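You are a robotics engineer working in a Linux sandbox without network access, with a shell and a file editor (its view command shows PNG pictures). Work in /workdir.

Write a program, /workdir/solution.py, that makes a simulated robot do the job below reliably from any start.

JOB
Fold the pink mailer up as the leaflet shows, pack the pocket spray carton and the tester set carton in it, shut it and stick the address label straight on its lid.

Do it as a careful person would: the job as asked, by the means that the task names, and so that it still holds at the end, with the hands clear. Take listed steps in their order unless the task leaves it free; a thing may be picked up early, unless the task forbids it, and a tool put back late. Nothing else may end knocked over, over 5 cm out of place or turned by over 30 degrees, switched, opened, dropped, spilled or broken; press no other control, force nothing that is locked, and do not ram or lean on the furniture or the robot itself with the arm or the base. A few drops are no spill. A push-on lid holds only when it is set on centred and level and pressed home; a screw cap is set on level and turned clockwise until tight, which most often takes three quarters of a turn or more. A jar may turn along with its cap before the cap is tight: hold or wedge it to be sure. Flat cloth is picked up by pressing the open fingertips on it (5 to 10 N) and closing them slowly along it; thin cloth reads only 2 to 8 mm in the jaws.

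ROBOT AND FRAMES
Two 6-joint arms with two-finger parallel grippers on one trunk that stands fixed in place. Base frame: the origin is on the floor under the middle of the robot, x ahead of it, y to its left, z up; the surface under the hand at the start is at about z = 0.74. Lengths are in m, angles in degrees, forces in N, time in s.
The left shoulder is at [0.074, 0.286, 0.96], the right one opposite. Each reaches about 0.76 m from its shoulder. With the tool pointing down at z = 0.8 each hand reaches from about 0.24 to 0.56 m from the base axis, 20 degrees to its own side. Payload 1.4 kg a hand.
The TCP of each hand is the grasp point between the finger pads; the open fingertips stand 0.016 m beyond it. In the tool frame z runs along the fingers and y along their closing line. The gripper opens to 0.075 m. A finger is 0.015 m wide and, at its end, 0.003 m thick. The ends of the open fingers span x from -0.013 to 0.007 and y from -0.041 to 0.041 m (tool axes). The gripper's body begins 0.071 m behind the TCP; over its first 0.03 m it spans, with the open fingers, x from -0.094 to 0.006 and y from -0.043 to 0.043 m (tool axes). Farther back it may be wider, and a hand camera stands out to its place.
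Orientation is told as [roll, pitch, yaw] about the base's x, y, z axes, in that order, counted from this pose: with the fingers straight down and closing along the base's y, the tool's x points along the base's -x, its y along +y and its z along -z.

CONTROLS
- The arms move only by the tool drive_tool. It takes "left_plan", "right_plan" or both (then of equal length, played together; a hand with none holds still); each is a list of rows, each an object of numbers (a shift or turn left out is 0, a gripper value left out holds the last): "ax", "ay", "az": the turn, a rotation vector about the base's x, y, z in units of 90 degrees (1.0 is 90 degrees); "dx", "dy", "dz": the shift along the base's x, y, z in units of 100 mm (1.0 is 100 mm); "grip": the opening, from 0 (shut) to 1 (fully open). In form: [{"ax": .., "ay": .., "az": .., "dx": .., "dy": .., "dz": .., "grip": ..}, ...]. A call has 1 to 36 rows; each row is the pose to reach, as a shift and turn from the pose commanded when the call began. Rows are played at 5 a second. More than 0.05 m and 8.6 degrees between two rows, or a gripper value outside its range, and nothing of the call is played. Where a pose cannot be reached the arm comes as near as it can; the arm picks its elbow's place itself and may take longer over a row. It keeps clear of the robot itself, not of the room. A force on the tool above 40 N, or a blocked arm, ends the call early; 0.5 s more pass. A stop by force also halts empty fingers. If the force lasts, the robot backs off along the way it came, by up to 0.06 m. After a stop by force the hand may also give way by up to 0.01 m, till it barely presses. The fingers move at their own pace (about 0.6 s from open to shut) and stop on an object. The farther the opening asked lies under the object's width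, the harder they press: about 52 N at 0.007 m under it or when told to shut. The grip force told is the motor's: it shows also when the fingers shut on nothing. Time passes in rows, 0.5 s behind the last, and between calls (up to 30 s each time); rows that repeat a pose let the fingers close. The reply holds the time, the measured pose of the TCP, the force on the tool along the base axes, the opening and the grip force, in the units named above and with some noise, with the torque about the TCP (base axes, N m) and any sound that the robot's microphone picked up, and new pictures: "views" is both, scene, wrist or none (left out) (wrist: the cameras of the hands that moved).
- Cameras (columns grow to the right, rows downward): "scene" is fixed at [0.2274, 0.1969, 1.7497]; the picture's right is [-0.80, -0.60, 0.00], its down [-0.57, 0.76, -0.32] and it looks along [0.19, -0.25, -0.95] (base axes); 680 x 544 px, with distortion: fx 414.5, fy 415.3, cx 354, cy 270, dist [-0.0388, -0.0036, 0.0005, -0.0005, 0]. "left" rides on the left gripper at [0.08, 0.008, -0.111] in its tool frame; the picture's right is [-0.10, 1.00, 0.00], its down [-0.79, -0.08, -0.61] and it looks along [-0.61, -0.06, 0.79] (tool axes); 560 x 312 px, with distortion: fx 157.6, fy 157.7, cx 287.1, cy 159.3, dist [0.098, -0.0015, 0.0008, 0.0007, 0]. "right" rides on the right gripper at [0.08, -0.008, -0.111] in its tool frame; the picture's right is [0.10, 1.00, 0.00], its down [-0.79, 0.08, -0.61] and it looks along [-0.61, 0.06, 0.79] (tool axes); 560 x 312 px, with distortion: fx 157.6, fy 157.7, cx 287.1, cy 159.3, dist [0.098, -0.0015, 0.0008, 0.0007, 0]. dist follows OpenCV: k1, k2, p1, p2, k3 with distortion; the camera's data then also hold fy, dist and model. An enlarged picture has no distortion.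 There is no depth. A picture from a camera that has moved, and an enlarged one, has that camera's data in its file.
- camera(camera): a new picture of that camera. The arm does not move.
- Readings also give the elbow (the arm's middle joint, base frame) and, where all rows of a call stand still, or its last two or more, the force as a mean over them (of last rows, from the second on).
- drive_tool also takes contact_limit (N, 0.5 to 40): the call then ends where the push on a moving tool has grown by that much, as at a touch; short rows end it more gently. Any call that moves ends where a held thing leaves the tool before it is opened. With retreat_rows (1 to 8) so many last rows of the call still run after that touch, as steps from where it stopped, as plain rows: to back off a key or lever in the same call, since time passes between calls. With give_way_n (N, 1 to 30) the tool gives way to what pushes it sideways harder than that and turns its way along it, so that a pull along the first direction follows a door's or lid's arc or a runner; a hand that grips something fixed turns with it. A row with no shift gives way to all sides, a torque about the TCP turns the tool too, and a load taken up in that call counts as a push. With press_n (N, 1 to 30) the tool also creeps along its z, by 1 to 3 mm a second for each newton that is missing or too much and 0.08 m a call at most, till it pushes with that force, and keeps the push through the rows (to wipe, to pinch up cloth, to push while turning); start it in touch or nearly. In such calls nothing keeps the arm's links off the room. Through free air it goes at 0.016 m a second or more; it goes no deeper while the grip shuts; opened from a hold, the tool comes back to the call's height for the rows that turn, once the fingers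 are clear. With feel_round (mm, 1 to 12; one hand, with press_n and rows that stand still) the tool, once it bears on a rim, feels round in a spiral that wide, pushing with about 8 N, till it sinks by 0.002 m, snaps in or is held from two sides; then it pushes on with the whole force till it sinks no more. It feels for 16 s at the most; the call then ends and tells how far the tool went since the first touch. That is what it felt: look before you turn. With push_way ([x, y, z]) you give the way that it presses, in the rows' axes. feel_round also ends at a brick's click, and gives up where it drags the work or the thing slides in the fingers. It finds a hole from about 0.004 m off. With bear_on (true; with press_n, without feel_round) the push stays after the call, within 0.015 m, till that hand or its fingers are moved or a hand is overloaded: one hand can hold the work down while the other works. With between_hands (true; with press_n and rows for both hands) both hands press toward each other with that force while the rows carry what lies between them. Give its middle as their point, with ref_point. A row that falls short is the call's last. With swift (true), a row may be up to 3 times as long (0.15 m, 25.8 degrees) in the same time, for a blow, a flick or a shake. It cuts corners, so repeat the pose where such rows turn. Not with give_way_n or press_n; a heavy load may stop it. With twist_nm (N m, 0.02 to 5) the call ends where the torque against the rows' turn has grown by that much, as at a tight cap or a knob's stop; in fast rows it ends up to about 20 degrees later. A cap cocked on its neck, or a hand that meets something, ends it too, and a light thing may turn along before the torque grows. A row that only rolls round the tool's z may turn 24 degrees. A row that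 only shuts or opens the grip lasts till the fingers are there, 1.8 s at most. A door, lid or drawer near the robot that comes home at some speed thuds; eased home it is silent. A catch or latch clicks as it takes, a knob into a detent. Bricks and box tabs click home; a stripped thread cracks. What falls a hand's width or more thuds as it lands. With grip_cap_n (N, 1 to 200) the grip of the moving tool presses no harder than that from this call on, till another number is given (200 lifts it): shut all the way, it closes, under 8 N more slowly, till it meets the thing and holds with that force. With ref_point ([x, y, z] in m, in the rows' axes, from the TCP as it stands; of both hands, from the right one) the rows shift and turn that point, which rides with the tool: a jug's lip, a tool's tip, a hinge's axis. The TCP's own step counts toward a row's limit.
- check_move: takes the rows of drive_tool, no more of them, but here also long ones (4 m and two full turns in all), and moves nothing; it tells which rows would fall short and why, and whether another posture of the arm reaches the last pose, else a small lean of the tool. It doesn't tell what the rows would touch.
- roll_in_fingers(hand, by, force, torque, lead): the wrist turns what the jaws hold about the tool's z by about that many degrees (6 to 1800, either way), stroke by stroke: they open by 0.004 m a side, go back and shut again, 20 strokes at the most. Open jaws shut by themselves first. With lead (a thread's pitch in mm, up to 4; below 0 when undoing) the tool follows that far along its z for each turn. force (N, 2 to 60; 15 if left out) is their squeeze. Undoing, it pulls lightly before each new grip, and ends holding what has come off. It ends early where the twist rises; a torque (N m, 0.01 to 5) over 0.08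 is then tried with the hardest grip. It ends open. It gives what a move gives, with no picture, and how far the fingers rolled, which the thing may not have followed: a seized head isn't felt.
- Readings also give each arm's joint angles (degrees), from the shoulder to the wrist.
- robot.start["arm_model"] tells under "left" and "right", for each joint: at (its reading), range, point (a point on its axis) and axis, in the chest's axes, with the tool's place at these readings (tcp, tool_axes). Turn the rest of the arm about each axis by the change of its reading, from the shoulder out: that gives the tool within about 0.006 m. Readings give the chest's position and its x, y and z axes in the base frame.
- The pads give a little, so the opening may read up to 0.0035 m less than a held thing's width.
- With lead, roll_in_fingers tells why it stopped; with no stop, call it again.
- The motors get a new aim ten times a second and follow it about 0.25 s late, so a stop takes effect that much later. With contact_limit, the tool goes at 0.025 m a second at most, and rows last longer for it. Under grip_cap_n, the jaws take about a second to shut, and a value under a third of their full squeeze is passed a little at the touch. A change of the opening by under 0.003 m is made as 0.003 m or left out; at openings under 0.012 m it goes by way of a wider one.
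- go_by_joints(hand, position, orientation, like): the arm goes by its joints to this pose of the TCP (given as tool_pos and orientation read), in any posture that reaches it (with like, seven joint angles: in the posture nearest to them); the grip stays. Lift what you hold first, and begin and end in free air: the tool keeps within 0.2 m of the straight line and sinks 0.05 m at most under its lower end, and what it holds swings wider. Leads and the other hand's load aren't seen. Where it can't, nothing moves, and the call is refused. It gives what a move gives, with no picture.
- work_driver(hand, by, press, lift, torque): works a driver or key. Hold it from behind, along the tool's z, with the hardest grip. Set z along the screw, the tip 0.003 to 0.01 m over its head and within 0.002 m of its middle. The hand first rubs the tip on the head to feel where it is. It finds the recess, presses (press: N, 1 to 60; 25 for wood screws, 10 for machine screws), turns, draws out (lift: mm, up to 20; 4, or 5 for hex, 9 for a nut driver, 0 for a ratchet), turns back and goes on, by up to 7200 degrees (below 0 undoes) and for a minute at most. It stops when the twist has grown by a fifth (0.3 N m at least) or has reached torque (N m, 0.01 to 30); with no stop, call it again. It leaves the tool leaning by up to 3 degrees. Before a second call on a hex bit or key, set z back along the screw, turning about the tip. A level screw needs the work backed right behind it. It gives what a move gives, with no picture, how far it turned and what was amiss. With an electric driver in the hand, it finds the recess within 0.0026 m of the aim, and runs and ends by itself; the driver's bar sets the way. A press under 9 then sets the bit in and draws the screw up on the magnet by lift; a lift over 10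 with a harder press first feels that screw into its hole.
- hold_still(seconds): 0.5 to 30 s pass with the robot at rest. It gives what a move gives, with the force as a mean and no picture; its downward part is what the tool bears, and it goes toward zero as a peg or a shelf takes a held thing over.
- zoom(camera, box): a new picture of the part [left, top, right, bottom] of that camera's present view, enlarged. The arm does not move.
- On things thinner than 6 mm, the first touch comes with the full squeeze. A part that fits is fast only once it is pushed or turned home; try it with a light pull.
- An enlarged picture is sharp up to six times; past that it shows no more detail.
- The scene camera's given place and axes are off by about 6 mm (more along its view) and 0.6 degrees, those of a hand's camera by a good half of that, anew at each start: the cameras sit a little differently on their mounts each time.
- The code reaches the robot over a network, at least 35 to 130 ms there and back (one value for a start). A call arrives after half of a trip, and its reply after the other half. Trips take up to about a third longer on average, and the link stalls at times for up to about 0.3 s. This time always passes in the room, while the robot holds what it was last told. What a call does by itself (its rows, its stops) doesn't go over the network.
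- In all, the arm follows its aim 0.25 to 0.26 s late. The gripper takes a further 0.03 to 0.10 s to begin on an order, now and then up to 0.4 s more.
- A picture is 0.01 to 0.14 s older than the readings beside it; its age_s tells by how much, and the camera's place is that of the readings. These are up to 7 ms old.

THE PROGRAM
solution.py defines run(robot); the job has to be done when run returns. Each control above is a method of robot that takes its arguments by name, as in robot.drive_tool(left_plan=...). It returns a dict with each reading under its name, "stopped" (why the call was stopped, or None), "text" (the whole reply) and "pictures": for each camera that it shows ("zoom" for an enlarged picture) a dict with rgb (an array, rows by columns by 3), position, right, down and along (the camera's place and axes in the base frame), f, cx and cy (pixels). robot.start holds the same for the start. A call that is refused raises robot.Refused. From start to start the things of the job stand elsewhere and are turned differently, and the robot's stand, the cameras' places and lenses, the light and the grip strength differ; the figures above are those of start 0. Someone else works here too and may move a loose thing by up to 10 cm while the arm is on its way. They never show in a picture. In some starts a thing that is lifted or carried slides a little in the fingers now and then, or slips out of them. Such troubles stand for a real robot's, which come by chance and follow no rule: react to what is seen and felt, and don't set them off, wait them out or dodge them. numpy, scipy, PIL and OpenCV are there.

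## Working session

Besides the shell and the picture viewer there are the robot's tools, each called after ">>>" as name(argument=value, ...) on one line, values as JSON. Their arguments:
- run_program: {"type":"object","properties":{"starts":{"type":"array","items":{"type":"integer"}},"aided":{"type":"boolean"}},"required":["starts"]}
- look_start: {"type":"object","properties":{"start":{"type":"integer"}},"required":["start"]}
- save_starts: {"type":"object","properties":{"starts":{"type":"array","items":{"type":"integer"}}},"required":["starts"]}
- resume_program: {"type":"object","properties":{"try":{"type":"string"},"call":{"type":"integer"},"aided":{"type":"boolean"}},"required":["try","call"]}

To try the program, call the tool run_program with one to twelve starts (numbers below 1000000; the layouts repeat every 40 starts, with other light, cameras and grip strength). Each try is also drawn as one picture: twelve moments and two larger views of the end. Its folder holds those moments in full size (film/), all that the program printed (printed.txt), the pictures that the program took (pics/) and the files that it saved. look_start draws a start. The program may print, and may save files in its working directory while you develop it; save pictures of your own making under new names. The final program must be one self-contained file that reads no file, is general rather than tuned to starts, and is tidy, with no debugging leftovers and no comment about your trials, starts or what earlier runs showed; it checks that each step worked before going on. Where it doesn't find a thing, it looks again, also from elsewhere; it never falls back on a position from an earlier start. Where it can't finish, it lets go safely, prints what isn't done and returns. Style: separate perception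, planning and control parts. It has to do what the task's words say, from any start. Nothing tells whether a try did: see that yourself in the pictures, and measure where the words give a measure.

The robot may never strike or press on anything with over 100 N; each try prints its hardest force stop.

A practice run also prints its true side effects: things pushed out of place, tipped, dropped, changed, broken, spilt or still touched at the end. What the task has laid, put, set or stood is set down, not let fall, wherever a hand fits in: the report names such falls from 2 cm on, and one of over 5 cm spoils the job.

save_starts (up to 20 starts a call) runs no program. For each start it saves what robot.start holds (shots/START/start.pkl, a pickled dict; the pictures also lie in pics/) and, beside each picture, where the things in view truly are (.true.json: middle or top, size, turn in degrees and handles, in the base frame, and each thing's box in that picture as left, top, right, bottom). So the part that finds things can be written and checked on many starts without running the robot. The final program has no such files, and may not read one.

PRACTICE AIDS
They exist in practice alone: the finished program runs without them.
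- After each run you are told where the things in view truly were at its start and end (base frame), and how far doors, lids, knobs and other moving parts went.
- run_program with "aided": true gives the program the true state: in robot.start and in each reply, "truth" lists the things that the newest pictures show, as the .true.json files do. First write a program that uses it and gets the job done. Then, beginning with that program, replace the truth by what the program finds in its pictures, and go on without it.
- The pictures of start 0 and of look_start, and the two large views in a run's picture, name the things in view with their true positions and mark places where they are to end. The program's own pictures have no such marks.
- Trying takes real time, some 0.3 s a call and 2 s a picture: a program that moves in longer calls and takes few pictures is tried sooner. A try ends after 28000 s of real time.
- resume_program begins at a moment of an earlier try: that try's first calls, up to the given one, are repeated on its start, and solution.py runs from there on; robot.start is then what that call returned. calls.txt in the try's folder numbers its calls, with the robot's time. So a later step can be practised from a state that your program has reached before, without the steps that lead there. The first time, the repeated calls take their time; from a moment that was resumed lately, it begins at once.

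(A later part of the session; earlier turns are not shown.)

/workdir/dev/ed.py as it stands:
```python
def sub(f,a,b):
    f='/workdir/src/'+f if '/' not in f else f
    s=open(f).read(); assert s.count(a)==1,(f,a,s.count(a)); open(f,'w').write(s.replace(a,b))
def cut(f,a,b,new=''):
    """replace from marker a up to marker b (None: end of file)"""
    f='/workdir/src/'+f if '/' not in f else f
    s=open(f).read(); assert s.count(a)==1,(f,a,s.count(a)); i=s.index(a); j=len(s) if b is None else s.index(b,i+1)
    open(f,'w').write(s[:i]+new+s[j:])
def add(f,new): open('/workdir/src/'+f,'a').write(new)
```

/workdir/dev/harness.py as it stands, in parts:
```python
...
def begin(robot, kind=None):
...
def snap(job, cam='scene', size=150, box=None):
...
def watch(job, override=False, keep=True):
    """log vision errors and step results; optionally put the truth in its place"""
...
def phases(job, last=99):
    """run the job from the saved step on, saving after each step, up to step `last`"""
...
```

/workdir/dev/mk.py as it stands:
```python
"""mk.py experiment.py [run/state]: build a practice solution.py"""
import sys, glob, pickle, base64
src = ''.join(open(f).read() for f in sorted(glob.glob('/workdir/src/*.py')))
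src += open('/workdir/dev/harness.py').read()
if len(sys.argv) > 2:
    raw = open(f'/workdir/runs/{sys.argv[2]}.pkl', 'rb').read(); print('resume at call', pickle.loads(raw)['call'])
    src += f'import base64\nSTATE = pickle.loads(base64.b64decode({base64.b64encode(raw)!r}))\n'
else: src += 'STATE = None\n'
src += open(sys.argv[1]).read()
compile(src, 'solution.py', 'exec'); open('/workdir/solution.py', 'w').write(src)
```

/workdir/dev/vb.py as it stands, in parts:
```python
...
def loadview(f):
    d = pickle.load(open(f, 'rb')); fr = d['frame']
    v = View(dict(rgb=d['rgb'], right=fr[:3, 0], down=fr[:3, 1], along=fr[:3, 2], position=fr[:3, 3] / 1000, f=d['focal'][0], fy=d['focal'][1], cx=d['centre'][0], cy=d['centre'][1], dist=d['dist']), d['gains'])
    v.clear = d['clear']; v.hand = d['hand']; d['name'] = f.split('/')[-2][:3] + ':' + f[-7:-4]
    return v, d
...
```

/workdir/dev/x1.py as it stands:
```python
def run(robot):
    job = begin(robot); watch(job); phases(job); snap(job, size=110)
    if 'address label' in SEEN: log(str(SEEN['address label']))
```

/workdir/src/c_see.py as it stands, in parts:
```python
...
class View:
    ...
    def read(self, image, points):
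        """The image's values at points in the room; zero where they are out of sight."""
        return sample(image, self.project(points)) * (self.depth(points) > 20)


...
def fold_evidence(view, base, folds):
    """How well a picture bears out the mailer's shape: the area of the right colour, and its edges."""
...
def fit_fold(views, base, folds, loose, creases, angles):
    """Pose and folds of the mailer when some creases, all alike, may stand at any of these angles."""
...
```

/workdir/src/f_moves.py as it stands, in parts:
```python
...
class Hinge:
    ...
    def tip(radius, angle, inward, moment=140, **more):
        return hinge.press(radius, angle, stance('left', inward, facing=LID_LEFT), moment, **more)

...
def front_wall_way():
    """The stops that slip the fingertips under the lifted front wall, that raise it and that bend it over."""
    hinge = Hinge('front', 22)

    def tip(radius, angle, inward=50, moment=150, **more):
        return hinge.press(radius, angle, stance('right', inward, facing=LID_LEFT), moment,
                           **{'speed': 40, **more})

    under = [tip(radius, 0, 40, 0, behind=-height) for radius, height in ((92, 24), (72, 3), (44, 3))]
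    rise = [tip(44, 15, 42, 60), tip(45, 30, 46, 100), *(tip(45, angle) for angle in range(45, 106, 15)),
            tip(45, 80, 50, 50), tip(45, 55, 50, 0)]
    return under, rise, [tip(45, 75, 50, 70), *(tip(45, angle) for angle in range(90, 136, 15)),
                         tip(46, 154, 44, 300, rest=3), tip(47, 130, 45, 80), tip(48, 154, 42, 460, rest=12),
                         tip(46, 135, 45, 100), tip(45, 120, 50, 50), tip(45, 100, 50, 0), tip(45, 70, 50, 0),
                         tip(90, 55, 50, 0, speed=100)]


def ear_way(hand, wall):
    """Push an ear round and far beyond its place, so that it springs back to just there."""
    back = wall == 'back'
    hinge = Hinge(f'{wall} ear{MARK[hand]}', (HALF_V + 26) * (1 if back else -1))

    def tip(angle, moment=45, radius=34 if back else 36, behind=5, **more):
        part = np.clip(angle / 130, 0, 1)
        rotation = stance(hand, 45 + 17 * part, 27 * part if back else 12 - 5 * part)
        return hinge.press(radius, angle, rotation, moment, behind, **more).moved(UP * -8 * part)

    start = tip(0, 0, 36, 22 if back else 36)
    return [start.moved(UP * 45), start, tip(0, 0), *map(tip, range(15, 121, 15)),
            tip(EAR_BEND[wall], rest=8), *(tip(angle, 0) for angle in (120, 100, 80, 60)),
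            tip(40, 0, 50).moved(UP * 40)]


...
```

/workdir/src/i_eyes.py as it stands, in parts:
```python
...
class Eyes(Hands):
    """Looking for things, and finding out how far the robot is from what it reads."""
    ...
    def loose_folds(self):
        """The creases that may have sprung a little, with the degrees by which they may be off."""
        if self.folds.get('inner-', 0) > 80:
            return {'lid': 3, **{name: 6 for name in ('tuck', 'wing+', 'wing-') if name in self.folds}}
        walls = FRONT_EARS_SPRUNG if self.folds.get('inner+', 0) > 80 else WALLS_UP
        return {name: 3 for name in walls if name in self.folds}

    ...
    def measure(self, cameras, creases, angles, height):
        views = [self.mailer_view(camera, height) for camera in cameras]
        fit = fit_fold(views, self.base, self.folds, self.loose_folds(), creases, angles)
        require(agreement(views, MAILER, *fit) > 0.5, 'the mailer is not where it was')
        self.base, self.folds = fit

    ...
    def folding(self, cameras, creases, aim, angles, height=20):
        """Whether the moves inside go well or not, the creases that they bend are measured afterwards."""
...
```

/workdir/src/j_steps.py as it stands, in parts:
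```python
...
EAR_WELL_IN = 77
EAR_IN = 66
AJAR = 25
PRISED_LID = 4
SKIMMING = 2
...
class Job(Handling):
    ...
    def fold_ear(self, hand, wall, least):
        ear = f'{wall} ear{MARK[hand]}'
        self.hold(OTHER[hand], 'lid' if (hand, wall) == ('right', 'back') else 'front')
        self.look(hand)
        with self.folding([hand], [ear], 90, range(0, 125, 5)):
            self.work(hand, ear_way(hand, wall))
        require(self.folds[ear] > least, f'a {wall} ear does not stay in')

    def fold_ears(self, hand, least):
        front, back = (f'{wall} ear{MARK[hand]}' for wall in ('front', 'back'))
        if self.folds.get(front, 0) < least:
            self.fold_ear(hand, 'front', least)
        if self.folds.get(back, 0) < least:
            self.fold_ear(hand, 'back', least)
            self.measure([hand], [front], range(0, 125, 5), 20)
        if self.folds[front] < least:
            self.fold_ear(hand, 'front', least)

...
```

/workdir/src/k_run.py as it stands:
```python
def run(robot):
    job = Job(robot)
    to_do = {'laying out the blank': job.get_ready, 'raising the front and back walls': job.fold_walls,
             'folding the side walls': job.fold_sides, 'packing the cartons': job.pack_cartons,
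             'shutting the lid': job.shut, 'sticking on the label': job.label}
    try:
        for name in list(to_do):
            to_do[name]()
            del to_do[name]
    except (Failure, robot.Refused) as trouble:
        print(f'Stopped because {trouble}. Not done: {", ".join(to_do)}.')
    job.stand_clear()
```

View /workdir/runs/201_start98/snaps.png

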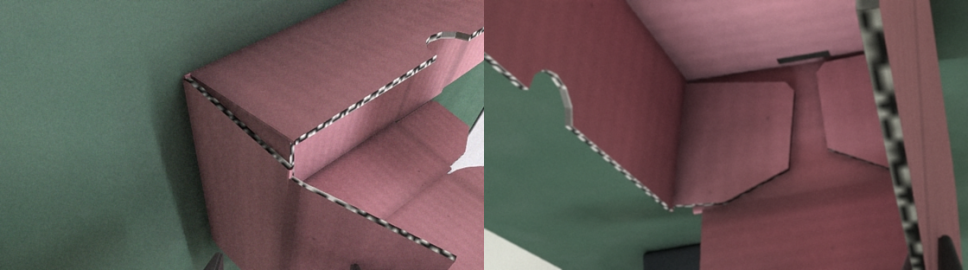

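```bash
cd /workdir && cat dev/env.py | head -30; grep -l "fit_fold" dev/*.py; grep -n "def fit_fold" -A24 src/c_see.py; grep -n "def side_stage" -A14 src/f_places.py
```

```text
import glob
exec(''.join(open(f).read() for f in sorted(glob.glob('/workdir/src/*.py'))))
np.set_printoptions(precision=1, suppress=True, linewidth=220)
dev/vb3.py
373:def fit_fold(views, base, folds, loose, creases, angles):
374-    """Pose and folds of the mailer when some creases, all alike, may stand at any of these angles."""
375-    def evidence(fit):
376-        return sum(fold_evidence(view, *fit) for view in views)
377-
378-    fits = []
379-    for place, others in filter(None, [(base, folds), locate(views, MAILER, base, folds, loose)]):
380-        best = max(((place, {**others, **dict.fromkeys(creases, angle)}) for angle in angles), key=evidence)
381-        fits += [best, refine(views, MAILER, *best, loose)[:2]]
382-    return max(fits, key=evidence)
383-
384-
385-class Table:
386-    """The table's near and left edges, and the distance to what stands at its back."""
387-
388-    LOW, HIGH, BACK = vec(60, -560), vec(900, 620), 470
389-
390-    def __init__(self, views, covered):
391-        grid = level_grid(self.LOW, self.HIGH, CELL, TABLE)
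392-        green = np.any([view.read(view.colours['green'], grid) > 0.9 for view in views], 0)
393-        free = cv2.morphologyEx(np.uint8(green), cv2.MORPH_OPEN, np.ones((3, 3)))
394-        self.near = grid[np.argmax(free.sum(1) > 30), 0, 0]
395-        self.left = grid[0, ::-1][np.argmax(free.sum(0)[::-1] > 30), 1]
396-        for block in covered:
397-            free |= block.distance(grid) < 14
87:def side_stage(hand):
88-    """One hand folds the ears and the double wall on its side while the other holds the mailer."""
89-    holder, (scoop, lifts) = OTHER[hand], scoop_way(hand)
90-    holds = holding_way(holder, 'front', WALLS_UP) + holding_way(holder, 'lid', WALLS_UP) * (hand == 'right')
91-    return Stage(LID_AWAY, {**WALLS_UP, **(side_folded('right') if hand == 'left' else {})}, {
92-        holder: holds + [holds[-1].moved(UP * lifts[0])],
93-        hand: ear_way(hand, 'front') + ear_way(hand, 'back') + scoop + roll_way(hand) + click_way(hand)})
94-
95-
96-def wall_stage():
97-    holding = [stop.moved((sway, 0, 0)) for stop in hold_down_way('left') for sway in (0, -14)]
98-    left = sum(prise_way(), []) + back_wall_way() + holding
99-    return Stage(LID_LEFT, {}, {'left': left, 'right': sum(front_wall_way(), hold_down_way('right'))},
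100-                 np.vstack([BASE_CORNERS * (0.8, 1, 1), (0, TUCK_END + 5, 0)]))
101-
```

```bash
cd /workdir && cat dev/vb3.py | head -30; grep -n "def fold_evidence" -A22 src/c_see.py
```

```text
import os, sys; os.environ['OMP_NUM_THREADS']='1'
exec(open('/workdir/dev/vb.py').read())
from multiprocessing import Pool
def loose_of(folds):
    e = Eyes.__new__(Eyes); e.folds = folds; return e.loose_folds()
def size(d, base, folds, keys=()):
    return max([apart(base, d['base'])] + [abs(folds[k] - d['folds'].get(k, 0)) / 2 for k in keys])
def one(f):
    v, d = loadview(f); tag = d['tag']
    if tag[0] not in ('look', 'measure') or not d.get('before'): return None
    base, folds = d['before']; keys = tag[1][:1] if tag[0] == 'measure' else ()
    r = fit_fold([v], base, folds, loose_of(folds), tag[1], tag[2]) if tag[0] == 'measure' else locate([v], MAILER, base, folds, loose_of(folds))
    a = size(d, *d['got'], keys); b = size(d, *r, keys) if r else 99
    return f[14:].replace('start', '').replace('view', '').replace('.pkl', ''), tag[0][0], a, b, err(d, *d['got'], 7), err(d, *r, 7) if r else None
if __name__ == '__main__':
    fs = sum([sorted(glob.glob(f'/workdir/runs/{p}*/view*.pkl')) for p in sys.argv[1:]], [])
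    with Pool(2) as p: rs = [r for r in p.map(one, fs) if r]
    print(len(rs), 'old median', np.median([r[2] for r in rs]).round(1), 'new', np.median([r[3] for r in rs]).round(1), 'bad', sum(r[2] > 7 for r in rs), sum(r[3] > 7 for r in rs))
    for r in rs:
        if r[3] > 7 or r[2] > 7: print(r[0], r[1], r[4][:60], '->', (r[5] or 'None')[:60])
354:def fold_evidence(view, base, folds):
355-    """How well a picture bears out the mailer's shape: the area of the right colour, and its edges."""
356-    frames = panel_frames(base, folds)
357-    pixel = view.depth(base[:3, 3]) / view.focal[0]
358-    area = explained([view], MAILER, base, folds) * pixel ** 2
359-    points = np.vstack([apply(frames[name], face.edge) for name, face in MAILER.faces.items()])
360-    ways = np.vstack([face.ways @ frames[name][:3, :3].T for name, face in MAILER.faces.items()])
361-    seen = view.read(view.clear, points) > 0.99
362-    for name, face in MAILER.faces.items():
363-        back = inverse(frames[name])
364-        seen &= ~face.hides(apply(back, view.frame[:3, 3]), apply(back, points))
365-    pixels, normals = edge_normals(view, points[seen], ways[seen])
366-    once = np.unique(np.round(pixels * pixel / CELL), axis=0, return_index=True)[1]
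367-    pixels, normals = pixels[once], normals[once]
368-    across = sample(view.light, pixels[:, None] + normals[:, None] * np.arange(-3.0, 4)[:, None])
369-    steps = abs(across[:, 2:] - across[:, :-2]).max(1)
370-    return area / 40 + (np.minimum(steps / 0.12, 1) - 0.4).sum()
371-
372-
373-def fit_fold(views, base, folds, loose, creases, angles):
374-    """Pose and folds of the mailer when some creases, all alike, may stand at any of these angles."""
375-    def evidence(fit):
376-        return sum(fold_evidence(view, *fit) for view in views)
```

```bash
cd /workdir && cat > dev/vb4.py <<'EOF'
import os, sys; os.environ['OMP_NUM_THREADS']='1'
exec(open('/workdir/dev/vb.py').read())
from multiprocessing import Pool
def loose_of(folds):
    e = Eyes.__new__(Eyes); e.folds = folds; return e.loose_folds()
def one(f):
    v, d = loadview(f); tag = d['tag']
    if tag[0] != 'measure' or not d.get('before') or 'ear' not in tag[1][0]: return None
    base, folds = d['before']; k = tag[1][0]
    r = fit_fold([v], base, folds, loose_of(folds), tag[1], range(-70, 125, 5))
    b, fo = r; ev = [fold_evidence(v, b, {**fo, k: a}) for a in range(-70, 125, 5)]
    return f[14:].replace('start', '').replace('view', '').replace('.pkl', ''), k, d['folds'][k], d['got'][1][k], r[1][k], max(ev[24:]) - max(ev[:16])
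if __name__ == '__main__':
    fs = sum([sorted(glob.glob(f'/workdir/runs/{p}*/view*.pkl')) for p in sys.argv[1:]], [])
    with Pool(2) as p: rs = [r for r in p.map(one, fs) if r]
    print(len(rs), 'margins', np.percentile([r[5] for r in rs if r[2] > 60], [0, 5, 25, 50]))
    for r in rs:
        if abs(r[4] - r[2]) > 12 or r[2] < 60: print(r[0], r[1], *[round(x) for x in r[2:]])
EOF
time python dev/vb4.py 183 186 190 200
```

```text
124 margins [ 7.3 10.9 14.4 17.2]
200_87/0235 front ear+ -71 95 -70 -9
200_87/0263 front ear+ -71 90 -70 -2
200_87/0331 front ear- -40 85 -39 -11
200_87/0348 front ear- -40 85 -38 -14
real	3m19.578s
user	6m8.706s
sys	0m9.633s
```

```bash
cd /workdir && python - <<'EOF'
exec(open('/workdir/dev/ed.py').read())
sub('f_moves.py','tip(48, 154, 42, 460, rest=12)','tip(48, 154, 42, 440, rest=12)')
sub('f_moves.py','start = tip(0, 0, 36, 22 if back else 36)','start = tip(0, 0, 36, 22) if back else tip(0, 0, 25, 52)')
sub('j_steps.py',"with self.folding([hand], [ear], 90, range(0, 125, 5)):","with self.folding([hand], [ear], 90, EAR_ANGLES):")
sub('j_steps.py',"self.measure([hand], [front], range(0, 125, 5), 20)","self.measure([hand], [front], EAR_ANGLES, 20)")
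sub('j_steps.py',"EAR_IN = 66\n","EAR_IN = 66\nEAR_ANGLES = range(-70, 125, 5)\n")
EOF
cat > dev/x4.py <<'EOF'
def run(robot):
    job = begin(robot); watch(job); OPT['verbose'] = True
    phases(job, 15); snap(job)
EOF
python dev/mk.py dev/x4.py 199_start87/s5
```

```text
resume at call 207
```

>>> resume_program(try="199_start87", call=207, aided=true)

```text
start 87: the program ran to its end; ended at 752 s after 154 calls; force stops 0; side effects: order box front is still touched; picture: runs/202_start87/film.png
truly, at the start (base frame, m): pink mailer middle [0.374, 0.027, 0.741], turned -110.0 degrees; pocket spray carton middle [0.369, 0.295, 0.749], turned -34.0 degrees; pink mailer inside top [0.378, 0.025, 0.742], turned -110.0 degrees; tester set carton middle [0.517, 0.297, 0.748], turned -145.0 degrees; address label middle [0.433, -0.366, 0.815], turned -95.0 degrees; pink mailer right outer wall middle [0.335, -0.083, 0.741], turned to -0.0 degrees (shut 90.0, open 0.0); pink mailer right wall top middle [0.324, -0.114, 0.741], turned to -0.0 degrees (shut 90.0, open 0.0); pink mailer right inner wall middle [0.314, -0.143, 0.741], turned to -0.0 degrees (shut 90.0, open 0.0); pink mailer right front ear middle [0.264, -0.047, 0.741], turned to -0.0 degrees (shut 90.0, open 0.0); pink mailer left inner wall middle [0.434, 0.196, 0.741], turned to -0.0 degrees (shut 90.0, open 0.0); pink mailer right back ear middle [0.413, -0.1, 0.741], turned to 0.0 degrees (shut 90.0, open 0.0); pink mailer left wall top middle [0.424, 0.167, 0.741], turned to -0.0 degrees (shut 90.0, open 0.0); pink mailer left front ear middle [0.335, 0.153, 0.741], turned to -0.0 degrees (shut 90.0, open 0.0); pink mailer left outer wall middle [0.413, 0.136, 0.741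], turned to -0.0 degrees (shut 90.0, open 0.0); pink mailer front wall middle [0.298, 0.053, 0.741], turned to 0.0 degrees (shut 90.0, open 0.0); pink mailer back wall middle [0.45, 0.0, 0.741], turned to -0.0 degrees (shut 90.0, open 0.0)
truly, at the end (base frame, m): pink mailer middle [0.428, -0.021, 0.741], turned -91.0 degrees; pocket spray carton middle [0.369, 0.295, 0.749], turned -34.0 degrees; pink mailer inside top [0.432, -0.021, 0.743], turned -91.0 degrees; tester set carton middle [0.584, 0.336, 0.748], turned 179.0 degrees; address label middle [0.433, -0.366, 0.815], turned -95.0 degrees; pink mailer front wall middle [0.376, -0.02, 0.77], turned to 89.3 degrees (shut 90.0, open 0.0); pink mailer right inner wall middle [0.427, -0.102, 0.772], turned to 94.0 degrees (shut 90.0, open 0.0); pink mailer right wall top middle [0.427, -0.105, 0.8], turned to 85.2 degrees (shut 90.0, open 0.0); pink mailer right outer wall middle [0.427, -0.108, 0.771], turned to 89.5 degrees (shut 90.0, open 0.0); pink mailer back wall middle [0.479, -0.021, 0.771], turned to 89.3 degrees (shut 90.0, open 0.0); pink mailer right lid wing middle [0.474, -0.12, 0.85], turned to 0.2 degrees (shut 90.0, open 0.0); pink mailer lid middle [0.475, -0.021, 0.85], turned to 5.4 degrees (shut 90.0, open 0.0); pink mailer left inner wall middle [0.429, 0.061, 0.772], turned to 93.3 degrees (shut 90.0, open 0.0); pink mailer left wall top middle [0.429, 0.064, 0.8], turned to 86.0 degrees (shut 90.0, open 0.0); pink mailer left outer wall middle [0.429, 0.067, 0.771], turned to 89.5 degrees (shut 90.0, open 0.0); pink mailer tuck flap middle [0.469, -0.021, 0.925], turned to 0.0 degrees (shut 90.0, open 0.0)
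truly, parts that move: pink mailer right outer wall turns from 90 (shut) to 0 (open) degrees: -0 at the start, -0 to 90.3 on the way, 89.5 at the end; pink mailer right wall top turns from 90 (shut) to 0 (open) degrees: -0 at the start, -0 to 85.6 on the way, 85.2 at the end; pink mailer right inner wall turns from 90 (shut) to 0 (open) degrees: -0 at the start, -0.1 to 106.4 on the way, 94 at the end; pink mailer right front ear turns from 90 (shut) to 0 (open) degrees: -0 at the start, -40.2 to 153.3 on the way, 89.4 at the end; pink mailer left inner wall turns from 90 (shut) to 0 (open) degrees: -0 at the start, -0 to 111 on the way, 93.3 at the end; pink mailer right back ear turns from 90 (shut) to 0 (open) degrees: 0 at the start, -1.1 to 144.5 on the way, 89.4 at the end; pink mailer left wall top turns from 90 (shut) to 0 (open) degrees: -0 at the start, -0 to 90 on the way, 86 at the end; pink mailer left front ear turns from 90 (shut) to 0 (open) degrees: -0 at the start, -40.2 to 142.9 on the way, 89.4 at the end
bring l front(360,45,-74) l<0,-1,-0 fe--1/-40> F=89
[s6 222]
fold_ears r r<-4,-5,1 fe--0/-40> m<-5,-5,1 fe+95/91 fe--0/-40> l<-2,-2,0 fe--2/-40> r<-3,-6,1 B78/88 fe--1/-40> m<-4,-6,1 B78/88 fe-0/-40 be+90/85> m<-3,-6,1 B77/88 fe+95/91 fe--0/-40> B=88 be+=85 fe+=91 L=7
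[s7 263]
fold_ears r 
[s8 263]
roll_side_wall r r<-4,-5,1 B78/88 fe--1/-40> !!STOP@275(stopped in row 29 (right hand): the held thing left the tool; the comm) !(heard: click) m<-1,-4,0 B78/88 fe--2/-40 o+90/90> be+=89 i+=94 o+=90 t+=85
[s9 287]
lock_side_wall r 
[s10 289]
bring r front(420,-15,-90) r<-1,-6,0 fe--2/-40> 
[s11 304]
fold_ears l l<-1,-2,0 fe--2/-40> m<-1,-2,0 fe-85/84> l<-2,-2,0> m<-0,-2,-0 be-90/84> m<-0,-2,-0 fe-85/84> be-=84 fe-=84
[s12 334]
fold_ears l 
[s13 334]
roll_side_wall l l<-1,-2,-0> !!STOP@346(stopped in row 29 (left hand): the held thing left the tool; the comma) !(heard: click) m<-3,-2,1 o-90/90> B=89 be-=89 fe-=89 i-=93 o-=90 t-=86
[s14 358]
lock_side_wall l 
[s15 360]
```

```bash
cd /workdir && python - <<'EOF'
exec(open('/workdir/dev/ed.py').read())
sub('f_moves.py','tip(48, 154, 42, 440, rest=12)','tip(48, 154, 42, 470, rest=12)')
sub('k_run.py',"except (Failure, robot.Refused) as trouble:\n        print(f'Stopped because {trouble}. Not done: {\", \".join(to_do)}.')","except Exception as trouble:\n        print(f'Stopped: {trouble}. Not done: {\", \".join(to_do)}.')")
EOF
cat src/k_run.py; python dev/mk.py dev/x1.py
```

```text
def run(robot):
    job = Job(robot)
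    to_do = {'laying out the blank': job.get_ready, 'raising the front and back walls': job.fold_walls,
             'folding the side walls': job.fold_sides, 'packing the cartons': job.pack_cartons,
             'shutting the lid': job.shut, 'sticking on the label': job.label}
    try:
        for name in list(to_do):
            to_do[name]()
            del to_do[name]
    except Exception as trouble:
        print(f'Stopped: {trouble}. Not done: {", ".join(to_do)}.')
    job.stand_clear()
```

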